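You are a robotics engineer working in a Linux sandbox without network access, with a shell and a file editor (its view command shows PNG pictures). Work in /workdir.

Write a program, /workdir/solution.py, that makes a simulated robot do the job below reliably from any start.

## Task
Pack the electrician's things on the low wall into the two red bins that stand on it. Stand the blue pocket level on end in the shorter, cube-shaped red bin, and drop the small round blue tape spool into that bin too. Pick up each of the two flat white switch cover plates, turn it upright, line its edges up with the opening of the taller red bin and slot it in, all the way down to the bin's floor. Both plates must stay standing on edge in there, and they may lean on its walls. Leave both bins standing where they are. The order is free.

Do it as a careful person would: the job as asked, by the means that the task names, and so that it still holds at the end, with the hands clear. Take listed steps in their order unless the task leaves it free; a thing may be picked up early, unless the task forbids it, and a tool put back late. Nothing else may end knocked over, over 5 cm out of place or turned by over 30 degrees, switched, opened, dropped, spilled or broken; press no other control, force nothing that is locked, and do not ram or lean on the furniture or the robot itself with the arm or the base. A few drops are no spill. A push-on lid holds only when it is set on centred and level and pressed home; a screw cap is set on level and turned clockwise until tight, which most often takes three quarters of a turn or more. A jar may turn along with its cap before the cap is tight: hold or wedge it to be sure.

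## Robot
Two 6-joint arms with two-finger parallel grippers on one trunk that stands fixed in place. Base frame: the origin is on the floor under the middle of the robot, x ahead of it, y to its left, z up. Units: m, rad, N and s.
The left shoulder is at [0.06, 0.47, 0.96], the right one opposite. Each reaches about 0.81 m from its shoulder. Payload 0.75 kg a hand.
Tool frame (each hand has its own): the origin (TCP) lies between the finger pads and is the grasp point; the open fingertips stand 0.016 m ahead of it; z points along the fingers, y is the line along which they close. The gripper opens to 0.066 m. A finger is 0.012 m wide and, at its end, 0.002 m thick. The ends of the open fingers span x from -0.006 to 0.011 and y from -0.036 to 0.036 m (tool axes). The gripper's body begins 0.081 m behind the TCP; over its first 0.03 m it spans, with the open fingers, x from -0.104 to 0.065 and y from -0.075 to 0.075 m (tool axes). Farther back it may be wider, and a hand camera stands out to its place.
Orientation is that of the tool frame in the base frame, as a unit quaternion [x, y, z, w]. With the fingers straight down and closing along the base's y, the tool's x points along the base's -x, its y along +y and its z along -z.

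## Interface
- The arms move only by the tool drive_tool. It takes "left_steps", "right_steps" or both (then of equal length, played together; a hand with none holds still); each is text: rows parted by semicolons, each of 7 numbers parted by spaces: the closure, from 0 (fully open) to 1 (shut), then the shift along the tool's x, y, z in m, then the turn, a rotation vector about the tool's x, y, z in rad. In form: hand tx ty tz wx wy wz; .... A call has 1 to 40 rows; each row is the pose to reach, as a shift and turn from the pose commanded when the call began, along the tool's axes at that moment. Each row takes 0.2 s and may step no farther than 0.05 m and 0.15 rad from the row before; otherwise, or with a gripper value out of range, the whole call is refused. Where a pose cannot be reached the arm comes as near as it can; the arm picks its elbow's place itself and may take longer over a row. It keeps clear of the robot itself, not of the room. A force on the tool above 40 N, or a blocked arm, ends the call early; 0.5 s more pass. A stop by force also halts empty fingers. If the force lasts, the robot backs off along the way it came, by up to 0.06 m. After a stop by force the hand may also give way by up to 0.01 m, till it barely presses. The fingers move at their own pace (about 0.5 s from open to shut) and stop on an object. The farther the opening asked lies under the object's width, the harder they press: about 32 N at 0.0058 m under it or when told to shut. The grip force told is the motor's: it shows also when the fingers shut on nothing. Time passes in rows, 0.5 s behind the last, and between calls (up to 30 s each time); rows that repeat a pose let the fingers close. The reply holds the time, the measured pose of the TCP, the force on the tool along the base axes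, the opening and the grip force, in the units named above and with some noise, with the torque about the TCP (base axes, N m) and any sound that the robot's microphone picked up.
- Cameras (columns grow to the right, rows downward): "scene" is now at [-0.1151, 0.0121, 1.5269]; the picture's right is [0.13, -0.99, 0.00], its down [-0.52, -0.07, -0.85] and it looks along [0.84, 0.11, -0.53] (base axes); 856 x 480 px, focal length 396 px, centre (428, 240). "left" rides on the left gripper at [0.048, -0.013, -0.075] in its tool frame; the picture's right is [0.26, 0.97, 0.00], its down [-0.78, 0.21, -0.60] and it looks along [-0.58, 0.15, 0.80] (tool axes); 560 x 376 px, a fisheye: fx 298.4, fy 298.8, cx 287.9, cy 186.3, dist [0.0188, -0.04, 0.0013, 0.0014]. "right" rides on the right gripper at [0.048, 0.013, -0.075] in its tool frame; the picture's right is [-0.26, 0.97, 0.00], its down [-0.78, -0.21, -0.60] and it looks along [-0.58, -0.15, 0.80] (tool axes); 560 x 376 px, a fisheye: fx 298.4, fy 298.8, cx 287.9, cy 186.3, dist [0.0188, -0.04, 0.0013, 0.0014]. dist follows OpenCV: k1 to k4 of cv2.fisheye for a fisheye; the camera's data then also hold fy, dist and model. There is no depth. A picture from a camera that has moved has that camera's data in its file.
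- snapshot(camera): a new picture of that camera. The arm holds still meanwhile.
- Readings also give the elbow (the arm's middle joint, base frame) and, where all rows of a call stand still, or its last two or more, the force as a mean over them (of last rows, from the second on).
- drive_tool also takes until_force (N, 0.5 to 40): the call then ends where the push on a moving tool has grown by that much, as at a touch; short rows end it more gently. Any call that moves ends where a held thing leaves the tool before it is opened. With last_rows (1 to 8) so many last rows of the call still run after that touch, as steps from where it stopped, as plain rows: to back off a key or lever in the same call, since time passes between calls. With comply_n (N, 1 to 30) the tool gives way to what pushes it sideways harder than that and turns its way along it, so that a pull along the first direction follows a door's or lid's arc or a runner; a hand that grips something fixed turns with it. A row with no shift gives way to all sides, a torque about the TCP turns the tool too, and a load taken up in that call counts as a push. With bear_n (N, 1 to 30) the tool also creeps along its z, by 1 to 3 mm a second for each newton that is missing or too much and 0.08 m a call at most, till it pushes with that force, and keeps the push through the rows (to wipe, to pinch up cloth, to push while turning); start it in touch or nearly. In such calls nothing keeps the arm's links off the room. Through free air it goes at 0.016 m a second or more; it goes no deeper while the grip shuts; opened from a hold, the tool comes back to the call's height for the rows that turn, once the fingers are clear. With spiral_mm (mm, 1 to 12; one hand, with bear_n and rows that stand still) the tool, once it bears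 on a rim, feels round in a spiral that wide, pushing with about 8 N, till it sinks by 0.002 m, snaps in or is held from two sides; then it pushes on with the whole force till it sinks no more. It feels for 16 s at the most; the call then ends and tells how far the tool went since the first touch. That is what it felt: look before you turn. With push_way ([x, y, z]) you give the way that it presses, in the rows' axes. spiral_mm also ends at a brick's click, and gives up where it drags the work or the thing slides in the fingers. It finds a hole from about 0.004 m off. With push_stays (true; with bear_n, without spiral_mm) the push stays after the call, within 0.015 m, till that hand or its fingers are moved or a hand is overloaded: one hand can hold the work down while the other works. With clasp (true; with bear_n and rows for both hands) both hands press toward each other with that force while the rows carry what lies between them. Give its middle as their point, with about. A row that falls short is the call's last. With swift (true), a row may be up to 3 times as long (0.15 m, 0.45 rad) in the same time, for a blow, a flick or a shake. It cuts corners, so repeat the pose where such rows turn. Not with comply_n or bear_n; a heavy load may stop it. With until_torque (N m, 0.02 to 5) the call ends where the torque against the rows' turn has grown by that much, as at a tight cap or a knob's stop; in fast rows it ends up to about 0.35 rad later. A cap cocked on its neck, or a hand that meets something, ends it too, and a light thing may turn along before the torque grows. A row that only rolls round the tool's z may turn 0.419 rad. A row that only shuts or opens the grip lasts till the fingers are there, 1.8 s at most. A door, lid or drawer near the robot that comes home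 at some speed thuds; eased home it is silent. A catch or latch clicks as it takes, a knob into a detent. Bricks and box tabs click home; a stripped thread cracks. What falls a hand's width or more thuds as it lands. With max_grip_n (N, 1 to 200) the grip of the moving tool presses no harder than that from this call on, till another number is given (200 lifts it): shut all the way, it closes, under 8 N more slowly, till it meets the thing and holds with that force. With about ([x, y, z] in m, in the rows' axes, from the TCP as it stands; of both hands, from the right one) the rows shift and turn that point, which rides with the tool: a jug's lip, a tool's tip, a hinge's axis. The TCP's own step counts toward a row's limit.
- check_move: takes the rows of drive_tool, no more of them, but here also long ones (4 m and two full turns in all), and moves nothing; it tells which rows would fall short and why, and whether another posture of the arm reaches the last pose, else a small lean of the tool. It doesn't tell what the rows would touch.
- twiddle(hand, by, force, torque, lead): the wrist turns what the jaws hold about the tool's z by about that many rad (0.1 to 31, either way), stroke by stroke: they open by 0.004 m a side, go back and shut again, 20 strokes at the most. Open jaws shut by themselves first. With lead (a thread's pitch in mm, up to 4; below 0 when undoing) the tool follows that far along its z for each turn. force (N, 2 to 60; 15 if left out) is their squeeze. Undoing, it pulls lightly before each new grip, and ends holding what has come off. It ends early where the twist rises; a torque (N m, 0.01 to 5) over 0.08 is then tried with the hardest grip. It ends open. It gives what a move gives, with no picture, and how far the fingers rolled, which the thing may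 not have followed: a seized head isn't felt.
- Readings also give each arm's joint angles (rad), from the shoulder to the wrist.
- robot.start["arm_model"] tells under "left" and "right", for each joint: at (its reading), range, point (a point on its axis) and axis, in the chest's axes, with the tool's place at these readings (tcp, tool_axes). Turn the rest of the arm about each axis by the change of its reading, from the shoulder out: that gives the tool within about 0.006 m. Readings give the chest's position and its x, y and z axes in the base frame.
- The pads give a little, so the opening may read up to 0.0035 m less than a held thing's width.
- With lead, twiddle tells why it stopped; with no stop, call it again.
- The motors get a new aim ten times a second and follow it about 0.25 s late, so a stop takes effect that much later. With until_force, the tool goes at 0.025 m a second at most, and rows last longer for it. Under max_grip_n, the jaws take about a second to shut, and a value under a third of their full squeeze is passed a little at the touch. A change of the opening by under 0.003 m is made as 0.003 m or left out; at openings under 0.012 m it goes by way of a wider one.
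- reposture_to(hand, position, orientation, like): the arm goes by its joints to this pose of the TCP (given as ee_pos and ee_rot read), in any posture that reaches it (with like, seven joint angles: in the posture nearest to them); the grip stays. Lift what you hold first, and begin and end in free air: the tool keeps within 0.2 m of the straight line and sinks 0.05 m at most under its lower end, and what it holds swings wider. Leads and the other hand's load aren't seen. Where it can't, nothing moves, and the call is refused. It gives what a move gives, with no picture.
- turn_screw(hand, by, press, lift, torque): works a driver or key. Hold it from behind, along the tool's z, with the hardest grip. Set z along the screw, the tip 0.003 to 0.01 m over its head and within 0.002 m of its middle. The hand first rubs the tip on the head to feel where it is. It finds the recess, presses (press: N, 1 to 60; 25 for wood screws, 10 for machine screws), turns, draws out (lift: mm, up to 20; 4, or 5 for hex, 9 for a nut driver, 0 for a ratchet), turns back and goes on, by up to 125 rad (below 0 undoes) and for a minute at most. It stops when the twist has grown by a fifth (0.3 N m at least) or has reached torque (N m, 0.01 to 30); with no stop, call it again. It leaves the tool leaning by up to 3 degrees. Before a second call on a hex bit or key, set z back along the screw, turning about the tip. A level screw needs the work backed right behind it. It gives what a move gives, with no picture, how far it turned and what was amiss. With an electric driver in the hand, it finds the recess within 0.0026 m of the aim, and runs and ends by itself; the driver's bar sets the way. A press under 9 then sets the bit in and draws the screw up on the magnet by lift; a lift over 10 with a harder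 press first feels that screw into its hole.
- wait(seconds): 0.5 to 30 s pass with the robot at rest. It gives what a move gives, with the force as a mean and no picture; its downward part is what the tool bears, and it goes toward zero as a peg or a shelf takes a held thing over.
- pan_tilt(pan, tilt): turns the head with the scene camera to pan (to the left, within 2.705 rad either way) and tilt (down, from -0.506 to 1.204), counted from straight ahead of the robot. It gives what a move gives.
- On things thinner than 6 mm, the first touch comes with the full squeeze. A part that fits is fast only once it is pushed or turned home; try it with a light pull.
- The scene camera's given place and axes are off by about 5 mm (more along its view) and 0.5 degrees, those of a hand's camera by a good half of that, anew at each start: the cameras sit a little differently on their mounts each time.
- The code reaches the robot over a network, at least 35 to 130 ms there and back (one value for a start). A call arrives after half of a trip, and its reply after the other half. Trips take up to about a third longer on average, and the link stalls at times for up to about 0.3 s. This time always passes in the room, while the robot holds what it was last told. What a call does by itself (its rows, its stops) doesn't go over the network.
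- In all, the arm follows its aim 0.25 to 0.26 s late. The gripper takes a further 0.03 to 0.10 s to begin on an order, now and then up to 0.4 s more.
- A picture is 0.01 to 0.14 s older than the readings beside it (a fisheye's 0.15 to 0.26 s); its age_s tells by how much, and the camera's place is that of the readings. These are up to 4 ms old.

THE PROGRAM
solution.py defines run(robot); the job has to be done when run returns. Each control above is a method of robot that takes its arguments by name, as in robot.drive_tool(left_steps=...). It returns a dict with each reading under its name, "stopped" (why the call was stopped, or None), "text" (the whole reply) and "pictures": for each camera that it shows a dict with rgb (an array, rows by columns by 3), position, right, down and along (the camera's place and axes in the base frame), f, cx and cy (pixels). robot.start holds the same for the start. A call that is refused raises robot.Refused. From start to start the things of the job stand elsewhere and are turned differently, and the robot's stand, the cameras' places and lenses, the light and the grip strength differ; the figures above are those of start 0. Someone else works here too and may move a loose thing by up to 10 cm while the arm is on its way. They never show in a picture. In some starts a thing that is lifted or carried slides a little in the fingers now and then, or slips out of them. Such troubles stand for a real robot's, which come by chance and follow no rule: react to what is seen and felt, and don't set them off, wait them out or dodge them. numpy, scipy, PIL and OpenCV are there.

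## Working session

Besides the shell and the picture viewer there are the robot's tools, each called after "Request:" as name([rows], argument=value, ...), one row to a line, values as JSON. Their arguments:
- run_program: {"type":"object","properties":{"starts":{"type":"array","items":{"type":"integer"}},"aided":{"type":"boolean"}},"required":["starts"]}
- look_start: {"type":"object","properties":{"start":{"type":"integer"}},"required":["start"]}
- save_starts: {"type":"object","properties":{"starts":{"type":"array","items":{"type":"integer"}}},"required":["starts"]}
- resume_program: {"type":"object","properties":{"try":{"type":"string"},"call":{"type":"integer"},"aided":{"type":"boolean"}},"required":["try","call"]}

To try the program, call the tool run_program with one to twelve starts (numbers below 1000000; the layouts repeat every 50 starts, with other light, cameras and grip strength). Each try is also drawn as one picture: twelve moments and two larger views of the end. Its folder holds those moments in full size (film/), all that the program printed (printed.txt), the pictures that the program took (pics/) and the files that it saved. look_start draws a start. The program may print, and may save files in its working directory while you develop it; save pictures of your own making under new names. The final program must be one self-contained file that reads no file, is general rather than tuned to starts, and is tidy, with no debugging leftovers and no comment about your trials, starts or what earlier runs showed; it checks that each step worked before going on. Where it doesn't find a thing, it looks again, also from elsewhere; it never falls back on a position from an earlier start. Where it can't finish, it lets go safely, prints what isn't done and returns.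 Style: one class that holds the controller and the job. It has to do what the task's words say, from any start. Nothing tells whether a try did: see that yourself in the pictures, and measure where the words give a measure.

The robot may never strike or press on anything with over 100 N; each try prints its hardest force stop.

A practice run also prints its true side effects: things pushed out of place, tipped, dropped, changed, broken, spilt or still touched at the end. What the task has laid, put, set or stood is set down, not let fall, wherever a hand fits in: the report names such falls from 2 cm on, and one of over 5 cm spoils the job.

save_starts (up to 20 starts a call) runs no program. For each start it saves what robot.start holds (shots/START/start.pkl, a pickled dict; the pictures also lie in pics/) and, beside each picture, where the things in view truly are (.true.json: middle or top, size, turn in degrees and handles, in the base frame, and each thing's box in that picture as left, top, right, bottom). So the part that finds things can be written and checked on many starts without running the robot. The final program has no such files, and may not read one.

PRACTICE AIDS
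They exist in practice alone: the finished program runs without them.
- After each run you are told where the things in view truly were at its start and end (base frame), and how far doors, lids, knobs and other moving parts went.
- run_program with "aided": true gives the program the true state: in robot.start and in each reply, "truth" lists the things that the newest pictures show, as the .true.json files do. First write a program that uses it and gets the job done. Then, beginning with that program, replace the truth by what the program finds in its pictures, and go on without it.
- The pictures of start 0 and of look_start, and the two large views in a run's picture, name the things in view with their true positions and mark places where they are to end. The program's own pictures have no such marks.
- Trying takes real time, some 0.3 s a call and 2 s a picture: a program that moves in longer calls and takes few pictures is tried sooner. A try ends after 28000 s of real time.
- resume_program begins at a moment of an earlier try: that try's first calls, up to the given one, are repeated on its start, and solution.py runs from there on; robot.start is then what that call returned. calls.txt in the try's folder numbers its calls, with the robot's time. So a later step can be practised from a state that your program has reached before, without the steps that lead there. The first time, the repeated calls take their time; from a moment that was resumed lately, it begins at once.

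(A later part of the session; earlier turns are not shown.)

```bash
cd /workdir/dev; sed -n 331,660p p2_ctrl.py
```

```text
    def parking(self, hand):
        y = self.arms[hand].shoulder[1]
        return self.postures(hand, frame((0.27, y + math.copysign(0.08, y), 1.16)) @ pointing(0, 0))[0]

    # ------------------------------------------------------------ the filter

    def put(self, thing, pose, spread, holder=None):
        """Starts a thing's estimate afresh, in the base frame or in that of the hand that holds it."""
        thing.pose, thing.holder = pose, holder
        self.covariance[thing.slot] = self.covariance[:, thing.slot] = 0
        self.blur(thing.slot, spread)

    def blur(self, slot, spread):
        self.covariance[slot, slot] += np.diag(np.square(spread))

    def doubt(self, thing, shift, turn):
        """Allows that a thing on the wall has slid and turned."""
        self.blur(thing.slot, [shift, shift, 0, 0, 0, turn])

    def distrust(self, hand):
        """Has an arm calibrated anew, from other viewpoints."""
        slot, arm = self.JOINTS[hand], self.arms[hand]
        self.covariance[slot] = self.covariance[:, slot] = 0
        self.blur(slot, JOINT_ERRORS)
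        self.blur(self.MOUNT["scene"], [0.002] * 3 + [0.2 * DEG] * 3)
        for thing in self.loose():
            self.doubt(thing, 0.003, 2 * DEG)
        arm.calibrated, arm.side = False, -arm.side

    @staticmethod
    def corrected(thing, state):
        """A thing's pose with its part of a state; held things turn about the grip."""
        error = state[thing.slot]
        pivot = np.zeros(3) if thing.holder else thing.pose[:3, 3]
        return frame(pivot + error[:3], error[3:]) @ frame(-pivot) @ thing.pose

    def poses_in(self, view, state):
        """The camera's pose and the things' poses that a state stands for."""
        tools = {hand: self.tool_at(hand, view.joints[hand], state) for hand in HANDS}
        mount = state[self.MOUNT[view.camera]]
        camera = tools.get(view.camera, np.eye(4)) @ view.mount @ frame(mount[:3], mount[3:])
        return [camera] + [tools.get(thing.holder, np.eye(4)) @ self.corrected(thing, state)
                           for thing in self.things.values() if thing.pose is not None]

    def take(self, camera):
        """A new picture, in colours set by the wall's wood, with the robot's own parts masked."""
        self.order("wait", seconds=0.5)
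        picture = self.order("snapshot", camera=camera)["pictures"][camera]
        told = frame(picture["position"])
        told[:3, :3] = Rotation.from_matrix(np.array([picture[k] for k in ("right", "down", "along")]).T).as_matrix()
        joints = self.angles
        lens = Record(focal=np.array([picture["f"], picture.get("fy", picture["f"])]),
                      centre=np.array([picture["cx"], picture["cy"]]) - 0.5, dist=picture.get("dist"))
        mount = told if camera == "scene" else inverse(self.links(camera, joints[camera])[2]) @ told
        view = Record(camera=camera, lens=lens, mount=mount, joints=joints, image=picture["rgb"].astype(np.float32))
        pose = self.poses_in(view, self.state)[0]
        height, width = view.image.shape[:2]
        grid = np.dstack(np.meshgrid(np.arange(1.5, width, 4), np.arange(1.5, height, 4)))
        rays = rays_of(lens, pose, grid.reshape(-1, 2))
        covered = np.zeros(len(rays), bool)
        for hand in HANDS:
            upper, fore, tool = self.links(hand, joints[hand] + self.state[self.JOINTS[hand]])
            parts = [placed(fingers_model(round(self.reading[f"{hand}_finger_gap"] * 1000)), tool)]
            if hand != camera:
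                parts += [placed(palm_model(hand), tool), placed(LINK, fore), placed(LINK, upper)]
            covered |= np.isfinite(first_hit(joined(parts), pose[:3, 3], rays, 0.003 if hand == camera else 0.005))
        if lens.dist is not None:
            covered |= rays @ pose[:3, 2] < math.cos(1.0)
        view.free = cv2.resize(1 - covered.reshape(grid.shape[:2]).astype(np.float32), (width, height))
        if self.wall.pose is not None:
            self.balance(view, pose)
        return view

    def balance(self, view, camera):
        """Sets a picture's colours by the wall's top where it is bare: the warmest there that isn't red."""
        eye = camera[:3, 3]
        along = eye[1] * (view.camera != "scene") + np.linspace(-0.35, 0.35, 100)
        spots = carried(self.wall.pose, np.array([[x, y, 0] for x in (0.035, 0.06, 0.085) for y in along]))
        pixels = project(view.lens, camera, spots)[None]
        rgb, bare = sampled(view.image, pixels)[0] + 1, sampled(view.free, pixels)[0] > 0.99
        for thing in self.things.values():
            if thing.model and thing.pose is not None:
                bare &= np.isinf(first_hit(placed(thing.model.body, self.place(thing)), eye, unit(spots - eye), 0.006))
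        rgb = rgb[bare & (rgb[:, 0] < 1.7 * rgb[:, 1]) & (rgb[:, 1] > 25)]
        if len(rgb) > 40 and eye[2] > WALL_TOP + 0.08:
            warmth = rgb[:, 0] / rgb[:, 2]
            self.gains[view.camera] = WOOD / np.median(rgb[warmth > 0.85 * np.percentile(warmth, 85)], axis=0)
        view.image *= np.asarray(self.gains.get(view.camera, 1), np.float32)

    def outline(self, view, camera, thing, pose, others):
        """The points of a thing's outline that the picture should show, with pixels and normals."""
        eye = camera[:3, 3]
        if thing is self.wall:
            edge = inverse(pose) @ [*eye, 1]
            along = edge[1] + np.tan(np.linspace(-1.2, 1.2, 80)) * math.hypot(edge[0], edge[2])
            points = carried(pose, np.outer(along[(np.abs(along) < 0.7) & (edge[0] < -0.012) & (edge[2] > 0)], Y))
            ways, inward = np.tile(Y, (len(points), 1)), X + Z
        else:
            parts = [silhouette(eye, carried(pose, skin), view.lens.focal[0]) for skin in skins_in(view, thing.model)]
            if len(parts) == 2:
                for k, (points, ways) in enumerate(list(parts)):
                    alone = np.isinf(first_hit(placed(thing.model.hulls[1 - k], pose), eye, unit(points - eye), 0.0004))
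                    parts[k] = points[alone], ways[alone]
            points, ways = (np.vstack(part) for part in zip(*parts))
            inward = pose[:3, 3] - points
        pixels = project(view.lens, camera, points)
        normals = unit(project(view.lens, camera, points + ways * 1e-4) - pixels)[:, ::-1] * [1, -1]
        normals *= -np.sign(np.sum(normals * (project(view.lens, camera, points + inward * 1e-3) - pixels), 1))[:, None]
        shown = (points - eye) @ camera[:3, 2] > 0.02
        if thing.model is MODELS["plate"] and not thing.holder:
            shown &= unit(eye - pose[:3, 3])[2] > 0.35
        if shown.any():
            shown &= sampled(view.free, pixels[:, None] + normals[:, None] * [[-3], [3]]).min(1) > 0.99
            for body in others:
                hit = first_hit(body, eye, unit(points - eye), 0.001)
                shown &= hit > np.linalg.norm(points - eye, axis=1) - 0.004
        return points[shown], pixels[shown], normals[shown]

    def fit(self, view, only=None):
        """Fits the outlines to a picture; gives the new state and how well each thing matches."""
        known = [thing for thing in self.things.values() if thing.pose is not None]
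        values, vectors = np.linalg.eigh(self.covariance)
        root = (vectors * np.sqrt(np.maximum(values, 0)))[:, values > 1e-12]
        before = np.array(self.poses_in(view, self.state))
        steps = [np.array(self.poses_in(view, self.state + 1e-3 * way)) @ np.linalg.inv(before) for way in root.T]
        twists = np.array([np.column_stack([s[:, :3, 3], s[:, [2, 0, 1], [1, 2, 0]]]) for s in steps]).T * 1e3
        amounts, dropped = np.zeros(root.shape[1]), set()
        for stage, widest in enumerate((45, 30, 20, 12, 7, 4, 3, 3)):
            camera, *poses = self.poses_in(view, self.state + root @ amounts)
            bodies = [thing.model and placed(thing.model.body, pose) for thing, pose in zip(known, poses)]
            if camera[2, 3] < WALL_TOP + 0.01:
                bodies[0] = placed(WALL, poses[0])
            slopes, misses, weights, noises, reaches, report = [], [], [], [], [], {}
            for k, (thing, pose) in enumerate(zip(known, poses)):
                if not any(thing is other for other in only) if only else thing.packed and thing is not self.level:
                    continue
                others = [body for j, body in enumerate(bodies) if j != k and body
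                          and (j * k == 0 or apart(pose, poses[j])[0] < 0.4)]
                points, pixels, normals = self.outline(view, camera, thing, pose, others)
                report[thing.name] = Record(match=0.0, worst=0.0, shown=0)
                if len(points) < 4:
                    continue
                pull = np.column_stack([np.sum((project(view.lens, camera, points + 1e-5 * axis) - pixels) * normals, 1)
                                        for axis in (X, Y, Z)]) * 1e5
                slope = np.hstack([pull, np.cross(points, pull)]) @ (twists[:, k + 1] - twists[:, 0])
                reach = round(np.clip(2.5 * np.linalg.norm(slope, axis=1).max() + 2, 3, widest))
                colour = thing.model.colour if thing.model else "wall"
                miss, plain, lit = find_edges(view, pixels, normals, colour, reach)
                noise = np.hypot(0.45, 0.0005 * np.linalg.norm(pull, axis=1))
                good = plain > 0.3
                agreement = good * np.exp(-0.5 * (miss / (1.5 * noise)) ** 2)
                report[thing.name] = verdict(agreement, lit | good, unit(pull) @ pose[:3, :2])
                if stage == 6 and report[thing.name].match < 0.3:
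                    dropped.add(thing.name)
                if thing.name not in dropped:
                    slopes.append(slope[good])
                    misses.append(miss[good] + slope[good] @ amounts)
                    weights.append(plain[good] * min(0.35, 16 / len(points)))
                    noises.append(noise[good])
                    reaches.append(np.full(good.sum(), reach))
            information = np.eye(len(amounts))
            if not slopes:
                amounts = 0 * amounts
                break
            slope, miss, weight, noise, reach = map(np.concatenate, (slopes, misses, weights, noises, reaches))
            for narrowing in (2, 4, 6, 8):
                scale = np.maximum(reach / narrowing, noise)
                trust = weight / scale ** 2 / (1 + ((miss - slope @ amounts) / (2 * scale)) ** 2) ** 2
                information = np.eye(len(amounts)) + slope.T @ (slope * trust[:, None])
                amounts = np.linalg.solve(information, slope.T @ (trust * miss))
        return Record(state=self.state + root @ amounts, covariance=root @ np.linalg.solve(information, root.T),
                      report=report, surprise=amounts @ amounts)

    def absorb(self, view):
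        """Takes what a picture tells into the filter."""
        for hand, arm in self.arms.items():
            moved = min(1.0, np.abs(view.joints[hand] - arm.calibrated_at).max())
            self.blur(self.JOINTS[hand], np.array([0.05, 0.08, 0.1, 0.2, 0.2, 0.2]) * DEG * math.sqrt(moved))
            arm.calibrated_at = view.joints[hand]
        result = self.fit(view)
        self.state, self.covariance = result.state, result.covariance
        for thing in (thing for thing in self.things.values() if thing.pose is not None):
            thing.pose = self.corrected(thing, self.state)
            self.state[thing.slot] = 0
            if thing.packed and thing is not self.level and self.tall.pose is not None:
                thing.pose = self.tall.pose @ thing.inside
            elif thing is not self.wall and not thing.holder:
                self.doubt(thing, 0.0003, 0.2 * DEG)
        return view

    def sight_fingers(self, hand):
        """Finds how a hand's camera sits on its mount, from where it shows the open fingers."""
        view, slot = self.take(hand), self.MOUNT[hand]
        view.free[:] = 1
        points, ways = [], []
        for side, k in itertools.product((-1, 1), (0, 2, 3)):
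            a, b = (FINGER_OUTLINE[k:k + 2] + Y * self.reading[f"{hand}_finger_gap"] / 2) * [1, side, 1]
            points += list(np.linspace(a, b, 12)[1:-1])
            ways += [side * unit(a - b)] * 10
        points, ways = np.array(points), np.array(ways)

        def pixels_at(error, shift=0.0):
            return project(view.lens, view.mount @ frame(error[:3], error[3:]), points + shift * ways)

        error, prior = np.zeros(6), np.linalg.inv(self.covariance[slot, slot])
        for reach in (25, 20, 12, 8, 5, 3):
            pixels = pixels_at(error)
            normals = unit(pixels_at(error, 1e-4) - pixels)[:, ::-1] * [1, -1]
            miss, plain, _ = find_edges(view, pixels, normals, "dark", reach)
            shifts = np.array([pixels_at(error + 1e-6 * way) - pixels for way in np.eye(6)])
            slope = np.sum(shifts * normals, -1).T * 1e6
            miss += slope @ error
            for scale in (reach, reach / 3, reach / 5):
                trust = 0.2 * (plain > 0.2) / scale ** 2 / (1 + ((miss - slope @ error) / scale) ** 2) ** 2
                information = prior + slope.T @ (slope * trust[:, None])
                error = np.linalg.solve(information, slope.T @ (trust * miss))
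        if np.mean((plain > 0.2) & (np.abs(miss - slope @ error) < 1)) > 0.7:
            self.state[slot], self.covariance[slot, slot] = error, np.linalg.inv(information)

    def look(self, camera):
        return self.absorb(self.take(camera))

    def try_pose(self, view, thing, pose, spread):
        """Starts a thing afresh at a pose; tells how well the picture bears that out, and the pose fitted."""
        self.put(thing, pose, spread, thing.holder)
        result = self.fit(view, [thing])
        seen = result.report[thing.name]
        seen.score = seen.match * seen.shown / (seen.shown + 10) - 0.002 * result.surprise
        seen.pose = self.corrected(thing, result.state)
        return seen

    def choose(self, view, thing, poses, spread):
        """Starts a thing afresh at whichever of some poses the picture bears out best."""
        best = max((self.try_pose(view, thing, pose, spread) for pose in poses), key=lambda seen: seen.score)
        self.put(thing, best.pose, spread, thing.holder)
        return best

    # ------------------------------------------------------------ finding things

    def find_wall(self, view):
        """The wall's near edge, where its white face meets its darker top."""
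        camera = self.poses_in(view, self.state)[0]
        xs, ys = np.arange(0.35, 0.8, 0.002), np.linspace(-0.4, 0.4, 81)
        spots = np.array([[x, y, WALL_TOP] for x in xs for y in ys])
        bright = np.median(sampled(view.image, project(view.lens, camera, spots).reshape(len(xs), -1, 2)).sum(-1), 1)
        edge = xs[np.argmin(gaussian_filter1d(bright, 1.5, order=1))]
        self.put(self.wall, frame((edge, 0, WALL_TOP)), [0.008, 0, 0, 0, 0, 0])
        self.balance(view, camera)

    def sightings(self, view, model):
        """Poses on the wall at which a model covers a blot of its colour, best first."""
        camera = self.poses_in(view, self.state)[0]
        likely = likeness(model.colour, view.image)
        if model.colour == "pale":
            likely *= ramp(view.image.sum(-1), 270, 360)
        middle, height = self.wall.pose[0, 3] + WALL_WIDTH / 2, WALL_TOP + model.size[2] / 2
        yaws = [0] if model is MODELS["spool"] else np.arange(0, 90 if model is MODELS["cube bin"] else 180, 10) * DEG
        found = []
        for y, yaw in itertools.product(np.arange(-0.75, 0.76, 0.05), yaws):
            pose = frame((middle, y, height), Z * yaw)
            sight = carried(inverse(camera), pose[:3, 3])
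            if unit(sight)[2] < 0.65:
                continue
            outline = project(view.lens, camera, carried(pose, np.vstack(skins_in(view, model))))
            scores, shifts = blot_match(likely, outline, 22 if view.camera == "scene" else 50)
            if scores.max() < 0.4:
                continue
            rays = rays_of(view.lens, camera, project(view.lens, camera, pose[None, :3, 3]) + shifts)
            spots = camera[:3, 3] + rays * (height - camera[2, 3]) / rays[:, 2:]
            scores[(np.abs(spots[:, 0] - middle) > WALL_WIDTH / 2) | (np.abs(spots[:, 1] - y) > 0.028)] = 0
            k = np.argmax(scores)
            score = scores[k]
            if model.colour == "pale":
                slot = carried(frame(spots[k], Z * yaw), np.outer([-0.007, 0, 0.007], X))
                score += 0.15 * (1 - sampled(likely, project(view.lens, camera, slot)[None]).mean()) - 0.1
            if score > 0.4:
                found.append((score, frame(spots[k], Z * yaw)))
        return sorted(found, key=lambda pair: -pair[0])

    def offers(self, view, thing, spread):
        """A thing's likeliest places in a picture, each with a score."""
        spots, found = [], []
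        for score, pose in self.sightings(view, thing.model):
            if len(spots) < 5 and all(apart(pose, other)[0] > 0.025 for _, other in spots):
                spots.append((score, pose))
        spots += [(0.4, other.was_at) for other in self.loose()
                  if other.model is thing.model and other.was_at is not None]
        for (score, pose), turn in itertools.product(spots, (0, 90 * DEG) if thing is self.tall else (0,)):
            seen = self.try_pose(view, thing, pose @ spin(Z, turn), spread)
            if seen.score > (0.35 if score > 0.4 else 0.5):
                found.append((seen.score + score, seen.pose))
        thing.pose = None
        return found

    def taken(self, thing, pose):
        """Whether a place belongs to another thing that looks like this one."""
        body = placed(thing.model.body, pose)
        return any(apart(pose, other.pose)[0] < {"red": 0.08, "pale": 0.06, "blue": 0.03}[thing.model.colour]
                   or thing.model.colour == "blue" and clearance(body, placed(other.model.body, other.pose)) < -0.004
                   for other in self.things.values()
                   if other.model and other.model.colour == thing.model.colour and other.pose is not None
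                   and not other.holder)

    def find(self, view, wanted):
        """Finds things anew in a picture; gives those that aren't there."""
        spread = [0.007, 0.005, 0, 0, 0, 5 * DEG]
        for thing in wanted:
            thing.pose = thing.holder = None
        for colour in ("red", "blue", "pale"):
            group = [thing for thing in wanted if thing.model.colour == colour]
            kinds = {id(thing.model): thing for thing in group}
            offers = {kind: self.offers(view, thing, spread) for kind, thing in kinds.items()}
            ranked = [(*offer, thing) for thing in group for offer in offers[id(thing.model)]]
            for _, pose, thing in sorted(ranked, key=lambda offer: -offer[0]):
                if thing.pose is None and not self.taken(thing, pose):
                    self.put(thing, pose, spread)
        self.absorb(view)
        return [thing for thing in wanted if thing.pose is None]
```

```bash
cd /workdir/dev; cat p3_job.py
```

```text
    # ------------------------------------------------------------ planning

    def passage(self, hand, poses, gap, obstacles, needed, **notes):
        """Rates a path of the hand by its clearance and by the strain of the arm."""
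        if not all(self.postures(hand, pose) for pose in poses):
            return None
        space = room(hand_model(hand, round(gap * 1000)), poses[::-1], obstacles, needed)
        entry = space > needed and self.entry(hand, poses)
        return entry and Record(hand=hand, poses=poses, gap=gap, clearance=space, q=entry.q, cost=entry.cost, **notes)

    def viewpoint(self, hand, target, slant, distance, swerve=0):
        """A posture whose camera looks down at a point from about that slant and distance."""
        obstacles, heading = self.obstacles(), heading_of(target - self.arms[hand].shoulder)
        model = hand_model(hand, round(FULL_GAP * 1000))

        def rate(choice, _):
            turned, slanted, roll, away = choice
            pose = (frame(target) @ pointing(heading + turned * DEG, slanted * DEG, roll * DEG)
                    @ frame(-Z * away, Y * 25 * DEG) @ frame(-CAMERA))
            entry = self.entry(hand, [pose])
            return entry and Record(q=entry.q, cost=entry.cost, clearance=room(model, [pose], obstacles, limit=0.05))

        best = best_of(choices(costs((swerve - 25, swerve, swerve + 25), 0.0002, swerve),
                               costs(range(slant, slant + 50, 8), 0.0005, slant),
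                               costs((0, -90, 90, -150, 150), 0.00001),
                               costs((distance - 0.03, distance, distance + 0.04), 0.1, distance)), rate, 0.05, 0.02)
        if not best:
            raise Setback(f"the {hand} hand finds no place to look from")
        return best.q

    def toward(self, hand, pose):
        """The level direction from a shoulder to a pose."""
        return unit((pose[:3, 3] - self.arms[hand].shoulder) * [1, 1, 0])

    def stand_off(self, hand, pose, shift):
        """A shifted tool pose that leans toward the robot as far as the arm's reach needs."""
        back, arm = np.cross(self.toward(hand, pose), Z), self.arms[hand]
        for lean in range(0, 21, 4):
            moved = frame(pose[:3, 3] + shift, back * lean * DEG) @ frame(-pose[:3, 3]) @ pose
            if np.linalg.norm(moved[:3, 3] - moved[:3, 2] * arm.palm - arm.shoulder) < 0.965 * (arm.upper + arm.fore):
                break
        return moved

    def plan_standing(self, hand, grip):
        """How to lower the level, held like this, into a far corner of the cube bin."""
        obstacles, (length, width, thick) = self.obstacles(self.level), self.level.model.size
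        floor = frame(Z * (BIN_FLOOR - self.cube.model.size[2] / 2))
        half = self.cube.model.size[0] / 2 - 0.005 - BIN_WALL - 0.005
        corners = {corner: 0.004 * (1 - unit(self.cube.pose[:3, :2] @ corner) @ self.toward(hand, self.cube.pose))
                   for corner in itertools.product((-1, 1), repeat=2)}

        def rate(choice, needed):
            corner, turn = choice
            foot = np.abs(spin(Z, turn * DEG)[:2, :2]) @ [width / 2, thick / 2]
            stand = floor @ frame((*(corner * (half - foot)), length / 2)) @ hanging(turn * DEG)
            path = [frame(Z * height) @ stand for height in (0.11, 0.07, 0.03, 0)]
            poses = [self.cube.pose @ pose @ inverse(grip) for pose in path]
            poses.append(poses[-1] @ frame(-Z * 0.06))
            return self.passage(hand, poses, width + 0.02, obstacles, needed, path=path)

        turns = {turn: 0.003 * (turn % 90 > 0) for turn in range(0, 360, 30)}
        return best_of(choices(corners, turns), rate, 0.012, 0.003)

    def plan_level(self, hand):
        """A grip across the level, toward the end that will be its top."""
        obstacles = self.obstacles(self.level, wall=False)
        wall = placed(WALL, frame(-Z * 0.008) @ self.wall.pose)
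        obstacles, standing = joined([obstacles, wall]), {}

        def rate(choice, needed):
            end, cant, up, tilt, roll = choice
            hold = frame((-up, 0, 0.0002 * abs(cant) - 0.003)) @ pointing(0, tilt * DEG, roll * DEG) @ frame(-FINGERTIP)
            grasp = self.level.pose @ spin(Z, end * DEG) @ spin(X, cant * DEG) @ hold
            poses = [self.stand_off(hand, grasp, -0.06 * grasp[:3, 2]), grasp]
            pick = self.passage(hand, poses, FULL_GAP, obstacles, needed, end=spin(Z, end * DEG))
            if pick and choice[2:] not in standing:
                standing[choice[2:]] = self.plan_standing(hand, inverse(hold))
            if pick and standing[choice[2:]]:
                pick.cost += 0.012 - standing[choice[2:]].score
                return pick
            return None

        return best_of(choices({0: 0, 180: 0}, costs((0, -6, 6, -12, 12), 0.0003),
                               costs((0.015, 0.025, 0.035, 0.045, 0.06), 0.1, 0.025),
                               costs((0, 15, 30, 45), 0.00005, 30), {0: 0, 180: 0.003}), rate, 0.012, 0.003)

    def plan_hoist(self, hand):
        """How to raise the level till it has room to turn: flat and along the wall, where it would stay if it fell."""
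        arm, grip, obstacles = self.arms[hand], self.level.pose, self.obstacles()
        body = joined([hand_model(hand, 32), placed(self.level.model.body, grip)])
        start = self.tool_at(hand, arm.goal)
        middle = carried(start, grip[:3, 3])
        askew = wrapped(math.pi / 2 - heading_of(start[:3, :3] @ grip[:3, 0]), math.pi)
        aside = self.wall.pose[0, 3] + WALL_WIDTH / 2 - middle[0]
        rise = WALL_TOP + self.cube.model.size[2] + 0.04 - middle[2]

        def rate(choice, _):
            along, *shares = choice
            lined_up = [frame(middle + X * aside * share + Y * along, Z * askew * share) @ frame(-middle) @ start
                        for share in shares]
            poses = [self.stand_off(hand, pose, Z * rise * part) for pose, part in zip(lined_up, (0.25, 1))]
            path = subdivided([start, *poses], 0.016, 0.1)[1:]
            return self.trace(hand, path, arm.goal) and Record(poses=poses, clearance=room(body, path, obstacles))

        return best_of(choices(costs((0, -0.02, 0.02), 0.03), costs((1, 0.5, 0), 0.002, 1),
                               costs((1, 0.7, 0.4, 0), 0.006, 1)), rate, 0.012, 0.003)

    def plan_spool(self, hand, lying, least=0.003):
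        """A grip across the middle of the spool, lying at a pose, with the fingertips above its lower flange."""
        wall = placed(WALL, self.wall.pose)
        obstacles = joined([self.obstacles(self.spool, wall=False), placed(wall, frame(-Z * 0.006))])
        heading = heading_of(lying[:3, 3] - self.arms[hand].shoulder)

        def rate(choice, needed):
            swerve, tilt = choice
            tip = frame((0.007 * math.tan(tilt * DEG), 0, 0.006 * math.sin(tilt * DEG) - 0.0025))
            hold = tip @ pointing(0, tilt * DEG) @ frame(-FINGERTIP)
            grasp = frame(lying[:3, 3], Z * (heading + swerve * DEG)) @ hold
            poses = [self.stand_off(hand, grasp, -0.05 * grasp[:3, 2]), grasp]
            plan = self.passage(hand, poses, FULL_GAP, obstacles, needed, end=np.eye(4))
            if plan:
                plan.clearance = min(plan.clearance, room(palm_model(hand), poses, wall))
            return plan

        return best_of(choices(costs(range(-75, 76, 5), 0.00003),
                               costs((0, 10, 20, 30, 38, 45, 50, 54, 58, 62), 0.00008, 10)), rate, 0.01, least)

    def plan_laying(self, hand, insets, alongs, for_other=False):
        """How to lay the load on the wall, at the best of some places; if asked, within the other hand's reach.

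        It is laid flat, or with one end first where the hand would else meet the wall.
        """
        load, things = self.held(hand), self.obstacles(wall=False)
        obstacles = joined([things, placed(WALL, frame(-Z * 0.009) @ self.wall.pose)])
        gap = min(FULL_GAP, self.reading[f"{hand}_finger_gap"] + 0.025)

        def rate(choice, needed):
            inset, along, swerve, tip = choice
            spot = np.array([self.wall.pose[0, 3] + inset, along, WALL_TOP + load.model.size[2] / 2])
            lying = frame(spot, Z * swerve * DEG) @ frame(turn=turn_of(load.lay_at))
            tipped = frame(spot, np.cross(Z, lying[:3, :3] @ load.pose[2, :3]) * tip * DEG) @ frame(-spot) @ lying
            tipped[2, 3] += WALL_TOP - placed(load.model.body, tipped).points[:, 2].min()
            down = tipped @ inverse(load.pose)
            poses = [self.stand_off(hand, down, Z * 0.04), down, self.stand_off(hand, down, -0.045 * down[:3, 2])]
            plan = self.passage(hand, poses, gap, obstacles, needed,
                                path=[inverse(self.wall.pose) @ pose @ load.pose for pose in poses[:2]])
            pickup = plan and (self.plan_spool(other_hand(hand), frame(spot), needed) if for_other else plan)
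            if pickup:
                plan.clearance = min(plan.clearance, pickup.clearance, room(load.model.body, [lying], things))
                plan.cost += pickup.cost
            return pickup and plan

        return best_of(choices(insets, alongs, costs(range(-45, 46, 15), 0.00002), costs((0, 25, 45), 0.0004)),
                       rate, 0.008, 0.002)

    def plan_carry(self, hand):
        """Where to bring the spool, low along the wall, before it rises to the cube bin's rim."""
        arm, grip, obstacles = self.arms[hand], self.spool.pose, self.obstacles()
        body = joined([hand_model(hand, 52), placed(self.spool.model.body, grip)])
        beside = self.place(self.spool)[1, 3] - self.cube.pose[1, 3]

        def rate(choice, _):
            away, swerve = choice
            spot = np.array([self.wall.pose[0, 3] + WALL_WIDTH / 2, self.cube.pose[1, 3] + math.copysign(away, beside),
                             WALL_TOP + 0.04])
            turn = pointing(heading_of(spot - arm.shoulder) + swerve * DEG, math.acos(min(1.0, abs(grip[2, 2]))))
            pose = frame(spot - turn[:3, :3] @ grip[:3, 3]) @ turn
            q = self.posture(hand, pose, arm.goal)
            return q is not None and Record(q=q, clearance=room(body, [pose], obstacles, limit=0.03),
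                                            cost=self.strain(hand, q))

        aways = costs([away for away in (0.12, 0.14, 0.16, 0.19) if away < abs(beside) - 0.04], 0.1)
        return best_of(choices(aways, costs(range(-45, 46, 15), 0.00003)), rate, 0.03, 0.012)

    def plan_drop(self, hand):
        """How to bring the spool as far down into the cube bin as the fingers fit, beside the level."""
        obstacles, grip = self.obstacles(), self.spool.pose
        held_tilt = math.acos(min(1.0, abs(grip[2, 2]))) / DEG
        rim = self.cube.pose[:3, 3] + Z * self.cube.model.size[2] / 2
        away = unit((rim - self.level.pose[:3, 3]) * [1, 1, 0]) if self.level.packed else np.zeros(3)
        heading = heading_of(self.toward(hand, self.cube.pose))

        def rate(choice, needed):
            swerve, tilt, aside, depth = choice
            spot = rim + away * aside - Z * depth
            turn = pointing(heading + swerve * DEG, tilt * DEG)
            poses = [frame(spot + Z * up - turn[:3, :3] @ grip[:3, 3]) @ turn for up in (depth + 0.035, 0.015, 0)]
            plan = self.passage(hand, poses, 0.06, obstacles, needed,
                                path=[inverse(self.cube.pose) @ pose @ grip for pose in poses])
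            if plan:
                fall = [frame(spot), frame((*spot[:2], WALL_TOP + 0.03))]
                plan.clearance = min(plan.clearance, room(self.spool.model.body, fall, obstacles) + 0.002)
            return plan

        return best_of(choices(costs(range(-60, 61, 15), 0.00001), costs((0, 10, 20, 30, 40), 0.00004, held_tilt),
                               costs((0.004, 0.009, 0.014, 0.019), 0.05, 0.014),
                               costs((0.03, 0.022, 0.014, 0.006, -0.002, -0.012), 0.15, 0.03)), rate, 0.006, 0.002)

    @staticmethod
    def plate_holds():
        """The tool on a plate's end, turned in its plane and with the camera looking along it; each with a cost.

        A grip beyond the middle lets the fingers deeper into the bin, one before it lengthens the reach.
        """
        holds = []
        for angle, beyond, depth, cost in ((0, 0, 0.015, 0), (15, 0.008, 0.015, 0.0003),
                                           (30, 0.016, 0.015, 0.0006), (45, 0.024, 0.015, 0.0009),
                                           (60, 0.024, 0.015, 0.0012), (55, 0, 0.013, 0.002),
                                           (55, -0.018, 0.012, 0.003), (70, -0.018, 0.012, 0.004)):
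            tip = frame((depth - MODELS["plate"].size[0] / 2, beyond, 0))
            holds.append((cost, tip @ pointing(angle * DEG, math.pi / 2, math.pi / 2) @ frame(-FINGERTIP)))
        return holds

    def slotted(self, turn, aside, height=0.0, lean=0.0):
        """A plate on edge in the tall bin, in the bin's frame: turned, set aside, raised and leaning."""
        foot = frame(Z * (BIN_FLOOR - self.tall.model.size[2] / 2), Z * turn) @ frame(Y * aside, -X * lean)
        return foot @ frame(Z * (height + MODELS["plate"].size[0] / 2)) @ hanging(0)

    def plan_slotting(self, hand, plate, holds):
        """How to lower a plate into the tall bin, for the best of some holds (each with its cost).

        The plate is let go upright and near the middle, where its foot won't skid whichever
        wall it may come to lean on. On the way in it keeps well clear of the other plate,
        and it leans toward the robot as far as the reach needs.
        """
        tall, length = self.tall, plate.model.size[0]
        depth = tall.model.size[2] - BIN_FLOOR
        back = tall.pose[:3, :3].T @ np.cross(self.toward(hand, tall.pose), Z)
        obstacles, walls = self.obstacles(plate), placed(tall.model.body, tall.pose)
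        first = next((other for other in self.plates if other.packed), None)
        taken = first and placed(solid(first.model.skins[0] * [1, 1.3, 1]), first.pose)
        landing = 0.03 if first and slant_of(first.pose) > 30 * DEG else 0.005

        def on_the_way(turn, aside, drop, tip, height):
            share = min(1.0, (height - drop) / (depth - drop))
            if first:
                beside = carried(spin(Z, -turn) @ first.inside, X * length / 2)[1]
                aside += share * (math.copysign(0.019, aside - beside) - aside)
            tip *= DEG * share ** 1.7
            pose = self.slotted(turn, aside, height + 0.035 * math.sin(tip))
            pivot = carried(pose, X * (length - np.clip(depth - height, 0, length)) / 2)
            return frame(pivot, back * tip) @ frame(-pivot) @ pose

        def plate_room(pose):
            """The room to the walls, which may guide the plate deep in the bin, and to the other plate."""
            body = placed(plate.model.body, tall.pose @ pose)
            return (clearance(body, walls, 0.02) + 0.0035 * ramp(pose[2, 3], 0.06, 0.01),
                    clearance(body, taken, 0.02) if first else 0.02)

        def way_in(hold, stand, drop, tip, needed):
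            heights = depth + 0.014, *np.linspace(depth - 0.012, drop, 5)
            path = [on_the_way(*stand, drop, tip, height) for height in heights]
            plan = self.passage(hand, [tall.pose @ pose @ hold for pose in path], PLATE_GAP, obstacles, needed,
                                path=path, hold=hold, stand=stand)
            if plan:
                plan.clearance = min(plan.clearance, *footings[stand], *(min(plate_room(pose)) for pose in path[:-1]))
                plan.cost += tip * 0.00003
            return plan

        def rate(choice, needed):
            stand, k, drop = choice
            last = tall.pose @ self.slotted(*stand, drop) @ holds[k][1]
            if min(footings[stand]) <= needed or not self.passage(hand, [last], PLATE_GAP, obstacles, needed):
                return None
            return best_of([(tip * 0.00003, tip) for tip in (0, 8, 16, 24, 32)],
                           partial(way_in, holds[k][1], stand, drop), 0.005, needed)

        turns = {(quarters * 90 + skew) * DEG: 0.003 * (quarters % 2) + 0.00003 * skew ** 2
                 for quarters, skew in itertools.product(range(4), (0, -4, 4, -7, 7))
                 if spin(Z, quarters * math.pi / 2)[:3, 0] @ np.cross(Z, back) > -0.5}
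        asides = costs(np.arange(-0.028, 0.029, 0.002), 0.3) if first else {-0.003: 0, 0.003: 0}
        footings = {stand: plate_room(self.slotted(*stand, landing)) for stand in itertools.product(turns, asides)}
        stands = {stand: cost + max(0, 0.0065 - footings[stand][1]) for cost, stand in choices(turns, asides)
                  if min(footings[stand]) > 0.0015}
        drops = {drop: 0.1 * drop + 4 * drop ** 2
                 for drop in (0.001, 0.006, 0.011, 0.016, 0.021, 0.026, 0.032, 0.038, 0.044) if drop > landing - 0.01}
        return best_of(choices(stands, dict(enumerate(cost for cost, _ in holds)), drops), rate, 0.005, 0.0015)

    def beside_bin(self, hand, slotting, headings):
        """A posture like a slotting's first, but low over the wall beside the bin, at the best of some headings."""
        start, obstacles = slotting.poses[0], self.obstacles()
        middle, model = inverse(slotting.hold)[:3, 3], hand_model(hand, round(PLATE_GAP * 1000))

        def rate(choice, _):
            away, height, heading = choice
            spot = (self.wall.pose[0, 3] + WALL_WIDTH / 2, self.tall.pose[1, 3] - away, WALL_TOP + height)
            turn = (heading - 90) * DEG - heading_of(start[:3, 1])
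            pose = frame(spot, Z * turn) @ frame(turn=turn_of(start)) @ frame(-middle)
            q = self.posture(hand, pose, slotting.q)
            return q is not None and Record(q=q, clearance=room(model, [pose], obstacles, limit=0.04),
                                            cost=0.002 * np.abs(q - slotting.q)[3:].sum() + self.strain(hand, q))

        best = best_of(choices(costs((0.15, 0.18, 0.21), 0.1, 0.21), costs((0.105, 0.14, 0.2), 0.1, 0.105), headings),
                       rate, 0.04, 0.01)
        if not best:
            raise Setback(f"the {hand} hand finds no room beside the tall bin")
        return best.q

    def plan_pickup(self, hand, plate, lying, hold, needed=0.004):
        """How to pinch a plate, lying at a pose, by an end that stands out over the wall's edge."""
        obstacles, plans = self.obstacles(plate), []
        for end in (spin(Z, 0), spin(Z, math.pi), spin(X, math.pi), spin(Y, math.pi)):
            grasp = frame(Z * 0.001) @ lying @ end @ hold
            if grasp[0, 2] > 0.4 and grasp[0, 3] < self.wall.pose[0, 3]:
                before = grasp @ frame(-Z * 0.045)
                poses = [frame(Z * 0.04) @ before, before, grasp]
                plans.append(self.passage(hand, poses, 0.036, obstacles, needed, end=end))
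        return max(filter(None, plans), key=lambda plan: min(plan.clearance, 0.008) - plan.cost, default=None)

    def plan_stroke(self, hand, plate, start, finish, needed=0.002):
        """How to set both fingertips on a plate to slide it from one pose to another."""
        obstacles, turn = self.obstacles(plate, wall=False), apart(start, finish)[1]
        half = plate.model.size / 2

        def rate(choice, needed):
            skew, gap, along, flip, tilt = choice
            touch = frame((along, 0, half[2]), Z * (skew + flip) * DEG)
            if np.any(np.abs(carried(touch, np.outer((-gap / 2, gap / 2), Y))[:, :2]) > half[:2] - 0.009):
                return None
            hold = touch @ pointing(0, tilt * DEG) @ frame(-FINGERTIP - X * 0.005 * (tilt > 0))
            poses = [between(start, finish, share) @ hold for share in (0, 0.5, 1)]
            above = [self.stand_off(hand, pose, Z * 0.04) for pose in poses[::2]]
            return self.passage(hand, [above[0], *poses, above[1]], gap, obstacles, needed, hold=hold)

        return best_of(choices(costs((90, 70, 110, 50, 130, 25, 155, 0), 0.00002, 90),
                               {FULL_GAP: 0, 0.044: 0.001 + 0.004 * turn},
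                               costs((0, -0.012, 0.012, -0.025, 0.025), 0.1), {0: 0, 180: 0},
                               costs((0, 15, 30, 42), 0.00005)), rate, 0.01, needed)

    def plan_sliding(self, hand, plate, hold):
        """The first of the strokes that bring a plate to where it can be pinched."""
        obstacles, start = self.obstacles(plate, wall=False), plate.pose
        yaw, (x, y, z) = heading_of(start[:3, 0]), start[:3, 3]
        cramped = min(0.0, clearance(placed(plate.model.body, start), obstacles) - 0.005)

        @lru_cache(maxsize=None)
        def pickup(inset, shift, heading):
            lying = frame((self.wall.pose[0, 3] + inset, y + shift, z), Z * heading * DEG)
            return self.plan_pickup(hand, plate, lying, hold)

        @lru_cache(maxsize=None)
        def stroke(a, b):
            return self.plan_stroke(hand, plate, frame((*a[:2], z), Z * a[2]), frame((*b[:2], z), Z * b[2]))

        def rate(choice, needed):
            inset, shift, heading, way, shift_first = choice
            turn = wrapped(heading * DEG - yaw, math.pi)
            turn -= way * math.copysign(math.pi, turn)
            goal = np.array([self.wall.pose[0, 3] + inset, y + shift, yaw + turn])
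            stops = [np.array([x, y, yaw])] + [np.array([(x + goal[0]) / 2, y + shift, yaw])] * shift_first
            stops += list(np.linspace(stops[-1], goal, math.ceil(abs(turn) / (42 * DEG) + 1e-6) + 1)[1:])
            poses = [frame((*stop[:2], z), Z * stop[2]) for stop in stops]
            plan = pickup(inset, shift, heading)
            if not plan or plan.clearance <= needed:
                return None
            sweep = room(plate.model.body, subdivided(poses, 0.012, 0.15)[1:], obstacles, limit=0.01)
            space = min(plan.clearance, 0.0075 + (sweep - cramped / 2) / 2)
            strokes = []
            for a, b in zip(stops, stops[1:]):
                strokes.append(space > needed and stroke(tuple(a.round(4)), tuple(b.round(4))))
                if not strokes[-1]:
                    return None
                space = min(space, strokes[-1].clearance)
            return Record(**{**vars(strokes[0]), "clearance": space, "cost": plan.cost}, finish=poses[1])

        candidates = choices({0.026: 0, 0.022: 0.0007, 0.018: 0.002},
                             costs((0, -0.008, 0.008, -0.016, 0.016, -0.03, 0.03, -0.05, 0.05), 0.03),
                             {heading: 0 for heading in range(-50, 51, 10)}, {0: 0, 1: 0}, {0: 0, 1: 0.001})
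        turns = {(heading, way): abs(way * math.pi - abs(wrapped(heading * DEG - yaw, math.pi)))
                 for heading in range(-50, 51, 10) for way in (0, 1)}
        return best_of([(cost + 0.0015 * turns[choice[2:4]], choice) for cost, choice in candidates], rate, 0.01, 0.003)
```

```bash
cd /workdir/dev; sed -n 1,310p p4_exec.py
```

```text
    # ------------------------------------------------------------ keeping track of things

    def park(self, hand):
        if np.abs(self.parking(hand) - self.arms[hand].goal).max() > 0.2:
            self.travel(hand, self.parking(hand))

    def loose(self):
        return [thing for thing in self.things.values() if thing.model and not thing.holder and not thing.packed]

    def survey(self):
        """Finds the things that aren't where they were thought to be: with the head, then with the hands."""
        missing = self.loose()
        for thing in missing:
            if thing.pose is not None:
                thing.was_at = thing.pose
        for pan, tilt in HEAD_TURNS:
            self.order("pan_tilt", pan=pan, tilt=tilt)
            view = self.take("scene")
            if self.wall.pose is None:
                self.find_wall(view)
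            report = self.fit(view).report
            missing = self.find(view, [thing for thing in missing if thing.pose is None or (
                report[thing.name].worst < 0.4 if report[thing.name].shown > 12 else thing.missed)])
            if all(thing.searches > 1 for thing in missing):
                break
        if (pan, tilt) != HEAD_TURNS[0]:
            self.order("pan_tilt", pan=HEAD_TURNS[0][0], tilt=HEAD_TURNS[0][1])
        self.fence_off()
        for hand in HANDS:
            self.search(hand, [thing for thing in missing if thing.pose is None and thing.searches < 2])
        for thing in self.loose():
            thing.searches = 0 if thing.pose is not None else thing.searches + 1
            if thing.pose is not None and thing.was_at is not None:
                if thing.model.colour == "red":
                    self.carry_contents(thing)
                if thing.missed and apart(thing.pose, thing.was_at)[0] < 0.008:
                    thing.least -= 0.05
                    if thing.missed in HANDS and not self.held(thing.missed):
                        self.distrust(thing.missed)
            thing.missed = None
        self.fence_off()

    def search(self, hand, missing):
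        """Looks along the wall for things with a hand's camera."""
        if not missing or self.held(hand):
            return
        for share in (0.9, 0.5, 0.1):
            spot = carried(self.wall.pose, np.array([WALL_WIDTH / 2, share * self.arms[hand].shoulder[1], 0]))
            with suppress(Setback):
                self.travel(hand, self.viewpoint(hand, spot, 15, 0.33))
                missing = self.find(self.take(hand), missing)
            if not missing:
                break
        self.park(hand)

    def carry_contents(self, vessel):
        """What is packed goes along with a bin that has been found anew."""
        period = math.pi if vessel is self.tall else math.pi / 2
        turn = heading_of(vessel.pose[:3, 0]) - heading_of(vessel.was_at[:3, 0])
        vessel.pose = vessel.pose @ spin(Z, wrapped(turn, period) - turn)
        for thing in self.plates if vessel is self.tall else [self.level]:
            if thing.packed:
                self.stow(thing, thing.inside)

    def stow(self, thing, inside):
        """Notes where a thing stands in its bin."""
        thing.packed, thing.inside = True, inside
        self.put(thing, self.bin_for(thing).pose @ inside, [0] * 6)

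    def bin_for(self, thing):
        return self.cube if thing.model.colour == "blue" else self.tall

    def play(self, thing):
        """How far a thing may have shifted and turned unnoticed: in the fingers, or on the wall."""
        if thing.holder:
            return [0.005, 0.0007, 0.005, 1 * DEG, 6 * DEG, 1 * DEG]
        return [0.007, 0.007, 0, 0, 0, 5 * DEG]

    def reconsider(self, view, thing, seen):
        """Starts a thing afresh if it fits the picture well nearby; tells whether it does.

        A hand's camera sees the plate in its fingers edge-on, which isn't enough to place it anew.
        """
        if thing.holder == view.camera and thing.model is MODELS["plate"]:
            return False
        pose, covariance = thing.pose, self.covariance.copy()
        if thing.holder:
            guesses = [pose @ frame(X * shift) for shift in (-0.015, 0.015, -0.035, 0.035)]
            widest = 6 if thing is self.level else 2
            guesses += [spin(Y, k * 16 * DEG) @ pose for k in range(-widest, widest + 1) if k]
        else:
            guesses = [frame(0.015 * way) @ pose for way in (X, -X, Y, -Y)]
        best = self.choose(view, thing, [pose, *guesses], self.play(thing))
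        better = best.match * best.shown > 1.15 * seen.match * seen.shown
        stayed = not thing.holder and apart(pose, best.pose)[0] < 0.008
        if best.worst > (0.65 if thing.holder else 0.55) and (better or stayed):
            return True
        thing.pose, self.covariance = pose, covariance
        return False

    def confirm(self, camera, *things, trusting=False):
        return self.bear_out(self.take(camera), things, trusting)

    def bear_out(self, view, things, trusting=False):
        """Makes sure by a picture that the things are about where they are thought to be."""
        for thing in things:
            if thing.holder and not self.gripping(thing.holder):
                raise Setback(f"the {thing.name} has slipped out of the fingers")
            if thing.holder:
                self.blur(thing.slot, np.multiply(self.play(thing), 0.2))
        report = self.fit(view).report
        for thing in things:
            seen = report[thing.name]
            if seen.shown < 13 or thing.holder and (trusting or thing is self.spool):
                continue
            if seen.worst > (0.6 if thing.holder else thing.least) or self.reconsider(view, thing, seen):
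                continue
            if not thing.holder:
                thing.missed = view.camera
                raise Setback(f"the {thing.name} isn't where it was")
            if view.camera == thing.holder and seen.worst < 0.4 and seen.match < 0.6:
                seen = self.fit(self.take("scene")).report[thing.name]
                if seen.worst < 0.6 or seen.shown < 13:
                    raise Setback(f"the {thing.name} has turned in the fingers")
        return self.absorb(view)

    def gripping(self, hand):
        return self.reading[f"{hand}_finger_gap"] > 0.002

    def peer(self, hand, vessel):
        """Looks into a bin from above; gives the picture, a grid of rays through the opening and what they meet."""
        self.set_gap(hand, FULL_GAP)
        self.travel(hand, self.viewpoint(hand, vessel.pose[:3, 3] + Z * 0.04, 0, 0.18))
        view = self.confirm(hand, vessel)
        camera, steps = self.poses_in(view, self.state)[0], np.linspace(-0.46, 0.46, 80)
        spots = carried(vessel.pose, np.array(list(itertools.product(steps, steps, [0.5]))) * vessel.model.size)
        pixels = project(view.lens, camera, spots).reshape(len(steps), len(steps), 2)
        free, rgb = sampled(view.free, pixels) > 0.99, sampled(cv2.blur(view.image, (2, 2)), pixels)
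        red, green, blue = cv2.split(cv2.blur(rgb, (3, 3)))
        return Record(view=view, eye=camera[:3, 3], rays=unit(spots - camera[:3, 3]), free=free, rgb=rgb,
                      not_red=(free & ((green > 0.55 * (red + 5)) | (blue > red))).ravel())

    def calibrate(self, hand, *things):
        """Looks at things from two sides, which tells how far the arm is off its readings."""
        arm = self.arms[hand]
        if arm.calibrated:
            return
        middle = np.mean([thing.pose[:3, 3] for thing in things], axis=0)
        self.set_gap(hand, FULL_GAP)
        self.travel(hand, self.viewpoint(hand, middle, 30, 0.28, -10 * arm.side))
        self.look(hand)
        self.travel(hand, self.viewpoint(hand, middle, 5, 0.24, 15 * arm.side))
        view = self.take(hand)
        if any(thing is self.tall for thing in things):
            self.choose(view, self.tall, [self.tall.pose, self.tall.pose @ spin(Z, math.pi / 2)], self.play(self.tall))
        self.bear_out(view, things)
        arm.calibrated = True

    def take_turn(self, hand):
        """Gets the other arm out of the way."""
        self.park(other_hand(hand))

    # ------------------------------------------------------------ picking up and setting down

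    def arrive(self, hand, make_plan, *things, second_look=False):
        """Goes to the start of a plan, and plans again till a look from there bears the plan out."""
        for _ in range(4):
            plan = make_plan()
            if not plan:
                raise Setback(f"the {hand} hand finds no way to reach the {things[0].name}")
            before = [thing.pose for thing in things]
            if not self.held(hand) and self.arms[hand].gap != plan.gap:
                self.set_gap(hand, plan.gap)
            self.travel(hand, plan.q)
            self.confirm(hand, *things)
            if second_look:
                self.confirm("scene", things[-1])
            changes = np.array([apart(pose, thing.pose) for pose, thing in zip(before, things)])
            if np.all(changes < (0.005, 4 * DEG)):
                plan.relative = [inverse(before[0]) @ pose for pose in plan.poses]
                return plan
        raise Setback(f"the {things[0].name} doesn't stay put")

    def back_out(self, hand):
        """Leaves a tight place by the way noted for it; if that is out of reach, upward from the shoulder."""
        arm = self.arms[hand]
        path = subdivided([self.tool_at(hand, arm.goal), *arm.way_out], 0.016, 0.1)
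        if arm.way_out and not self.trace(hand, path, arm.goal):
            arm.way_out = [self.tool_at(hand, arm.goal - [0, lift, 0, 0, 0, 0]) for lift in (0.04, 0.08, 0.12)]
        while arm.way_out:
            self.follow(hand, arm.way_out[:1], 0.06)
            del arm.way_out[0]

    def pick(self, hand, thing, make_plan):
        """Takes hold of a thing by a plan, looking on the way in, and lifts it."""
        camera = "scene" if thing.model is MODELS["plate"] else hand
        plan = self.arrive(hand, make_plan, thing, second_look=camera != hand)
        *approach, grasp = plan.relative
        self.arms[hand].way_out, thing.touched = plan.poses[-2::-1], True
        for stops, speed in (([*approach, between(approach[-1], grasp, 0.55)], 0.08), ([grasp], 0.04)):
            before = thing.pose
            self.follow(hand, [thing.pose @ stop for stop in stops], speed)
            self.confirm(camera, thing)
            if apart(before, thing.pose)[0] > 0.005:
                raise Setback(f"the {thing.name} has shifted")
        self.settle(hand, 0.003)
        self.close_on(hand, thing, plan.gap)
        thing.lay_at = thing.pose @ plan.end
        self.put(thing, self.seated(thing, inverse(self.tool(hand)) @ thing.lay_at),
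                 [0.002, 0.0005, 0.002, 1 * DEG, 3 * DEG, 1 * DEG], hand)
        self.arms[hand].way_out = []
        self.follow(hand, [self.stand_off(hand, self.tool(hand), Z * 0.035)], 0.05)
        self.confirm(camera, thing)

    def close_on(self, hand, thing, gap):
        """Shuts the fingers with a thing's forces in turn, checking the opening after each.

        Fingers that have caught the spool's lower flange, where it would pop out, try again higher up.
        """
        narrowest, widest = thing.model.grips
        for _ in range(3):
            for force in thing.model.squeezes:
                with suppress(Setback):  # A slide from the spool's flange onto its core stops the call.
                    self.set_gap(hand, 0, max_grip_n=force)
                opening = self.reading[f"{hand}_finger_gap"]
                if not narrowest < opening < widest:
                    break
            else:
                return
            self.set_gap(hand, gap)
            if thing is not self.spool or opening < widest:
                break
            self.follow(hand, [frame(Z * 0.0025) @ self.tool(hand)], 0.04)
            self.settle(hand, 0.0015)
        raise Setback(f"the fingers didn't close on the {thing.name}")

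    def seated(self, thing, pose):
        """A thing's pose in the hand once the fingers have squared it and centred it."""
        faces = pose[:3, 2 if thing.model is MODELS["plate"] else 1]
        if thing is self.spool:
            faces = unit(Y - pose[1, 2] * pose[:3, 2])
        squared = frame(turn=np.cross(faces * np.sign(faces[1]), Y)) @ pose
        return frame(-Y * squared[1, 3]) @ squared

    def lower(self, hand, target, path, looks=(), feel=0.0):
        """Takes the load along a path in a target's frame, looking before some of its stops.

        With feel it goes up to that much further, till the arm falls behind its aim because
        the load stands. An arm that stays behind well before the end has met something.
        """
        load, arm, end = self.held(hand), self.arms[hand], path[-1][2, 3]
        if feel:
            path = path[:-1] + [frame(Z * height) @ path[-1] for height in np.arange(0.012, -feel - 0.001, -0.004)]
        for k, stop in enumerate(path):
            if k in looks:
                self.confirm(hand, target, load, trusting=load is not self.level)
            arm.way_out.insert(0, self.tool_at(hand, arm.goal))
            goal = target.pose @ stop @ inverse(load.pose)
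            self.follow(hand, [goal], 0.05)
            if stop[2, 3] > end + 0.01:
                self.settle(hand, 0.0038)
            behind = self.tool(hand)[2, 3] - goal[2, 3]
            left = behind + stop[2, 3] - end
            if behind > 0.007:
                self.follow(hand, [frame(Z * (behind - 0.003)) @ goal], 0.05)
                if left > 0.025:
                    raise Setback(f"the {load.name} has met something on its way down")
            if behind > 0.0038 and left < 0.025:
                return

    def release(self, hand, gap):
        """Opens the fingers; the load is then a thing of the room again."""
        load = self.held(hand)
        pose = self.place(load)
        self.set_gap(hand, gap)
        self.put(load, pose, [0.003] * 3 + [2 * DEG] * 3)
        return load

    def put_in(self, hand, plan, looks, feel=0.0):
        """Lowers the load into a bin and lets go. One that slips out on the way down is looked for in the bin, too."""
        try:
            self.lower(hand, self.bin_for(self.held(hand)), plan.path, looks, feel)
        except Setback:
            if self.gripping(hand):
                raise
        self.stow(self.release(hand, plan.gap), plan.path[-1])

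    def lay_down(self, hand, *places, **options):
        """Lays the load on the wall, at the best of some places."""
        load = self.held(hand)
        plan = self.arrive(hand, lambda: self.plan_laying(hand, *places, **options), load)
        self.lower(hand, self.wall, plan.path)
        self.release(hand, plan.gap)
        spot = (*load.pose[:2, 3], WALL_TOP + load.model.size[2] / 2)
        self.put(load, frame(spot, Z * heading_of(load.pose[:3, 0])), self.play(load))
        self.arms[hand].way_out = plan.poses[-1:]
        self.back_out(hand)
        self.confirm(hand, load)

    def put_back(self, hand):
        """Lays a load that can't be packed now down about where it was picked up."""
        x, y = self.held(hand).lay_at[:2, 3]
        self.lay_down(hand, costs((0.022, 0.03, 0.042, 0.056, 0.07), 0.05, x - self.wall.pose[0, 3]),
                      costs(y + np.array([0, -0.015, 0.015, -0.04, 0.04, -0.08, 0.08]), 0.05, y))

    # ------------------------------------------------------------ the level and the spool

    def pack_level(self):
        hand, level, cube = "left", self.level, self.cube
```

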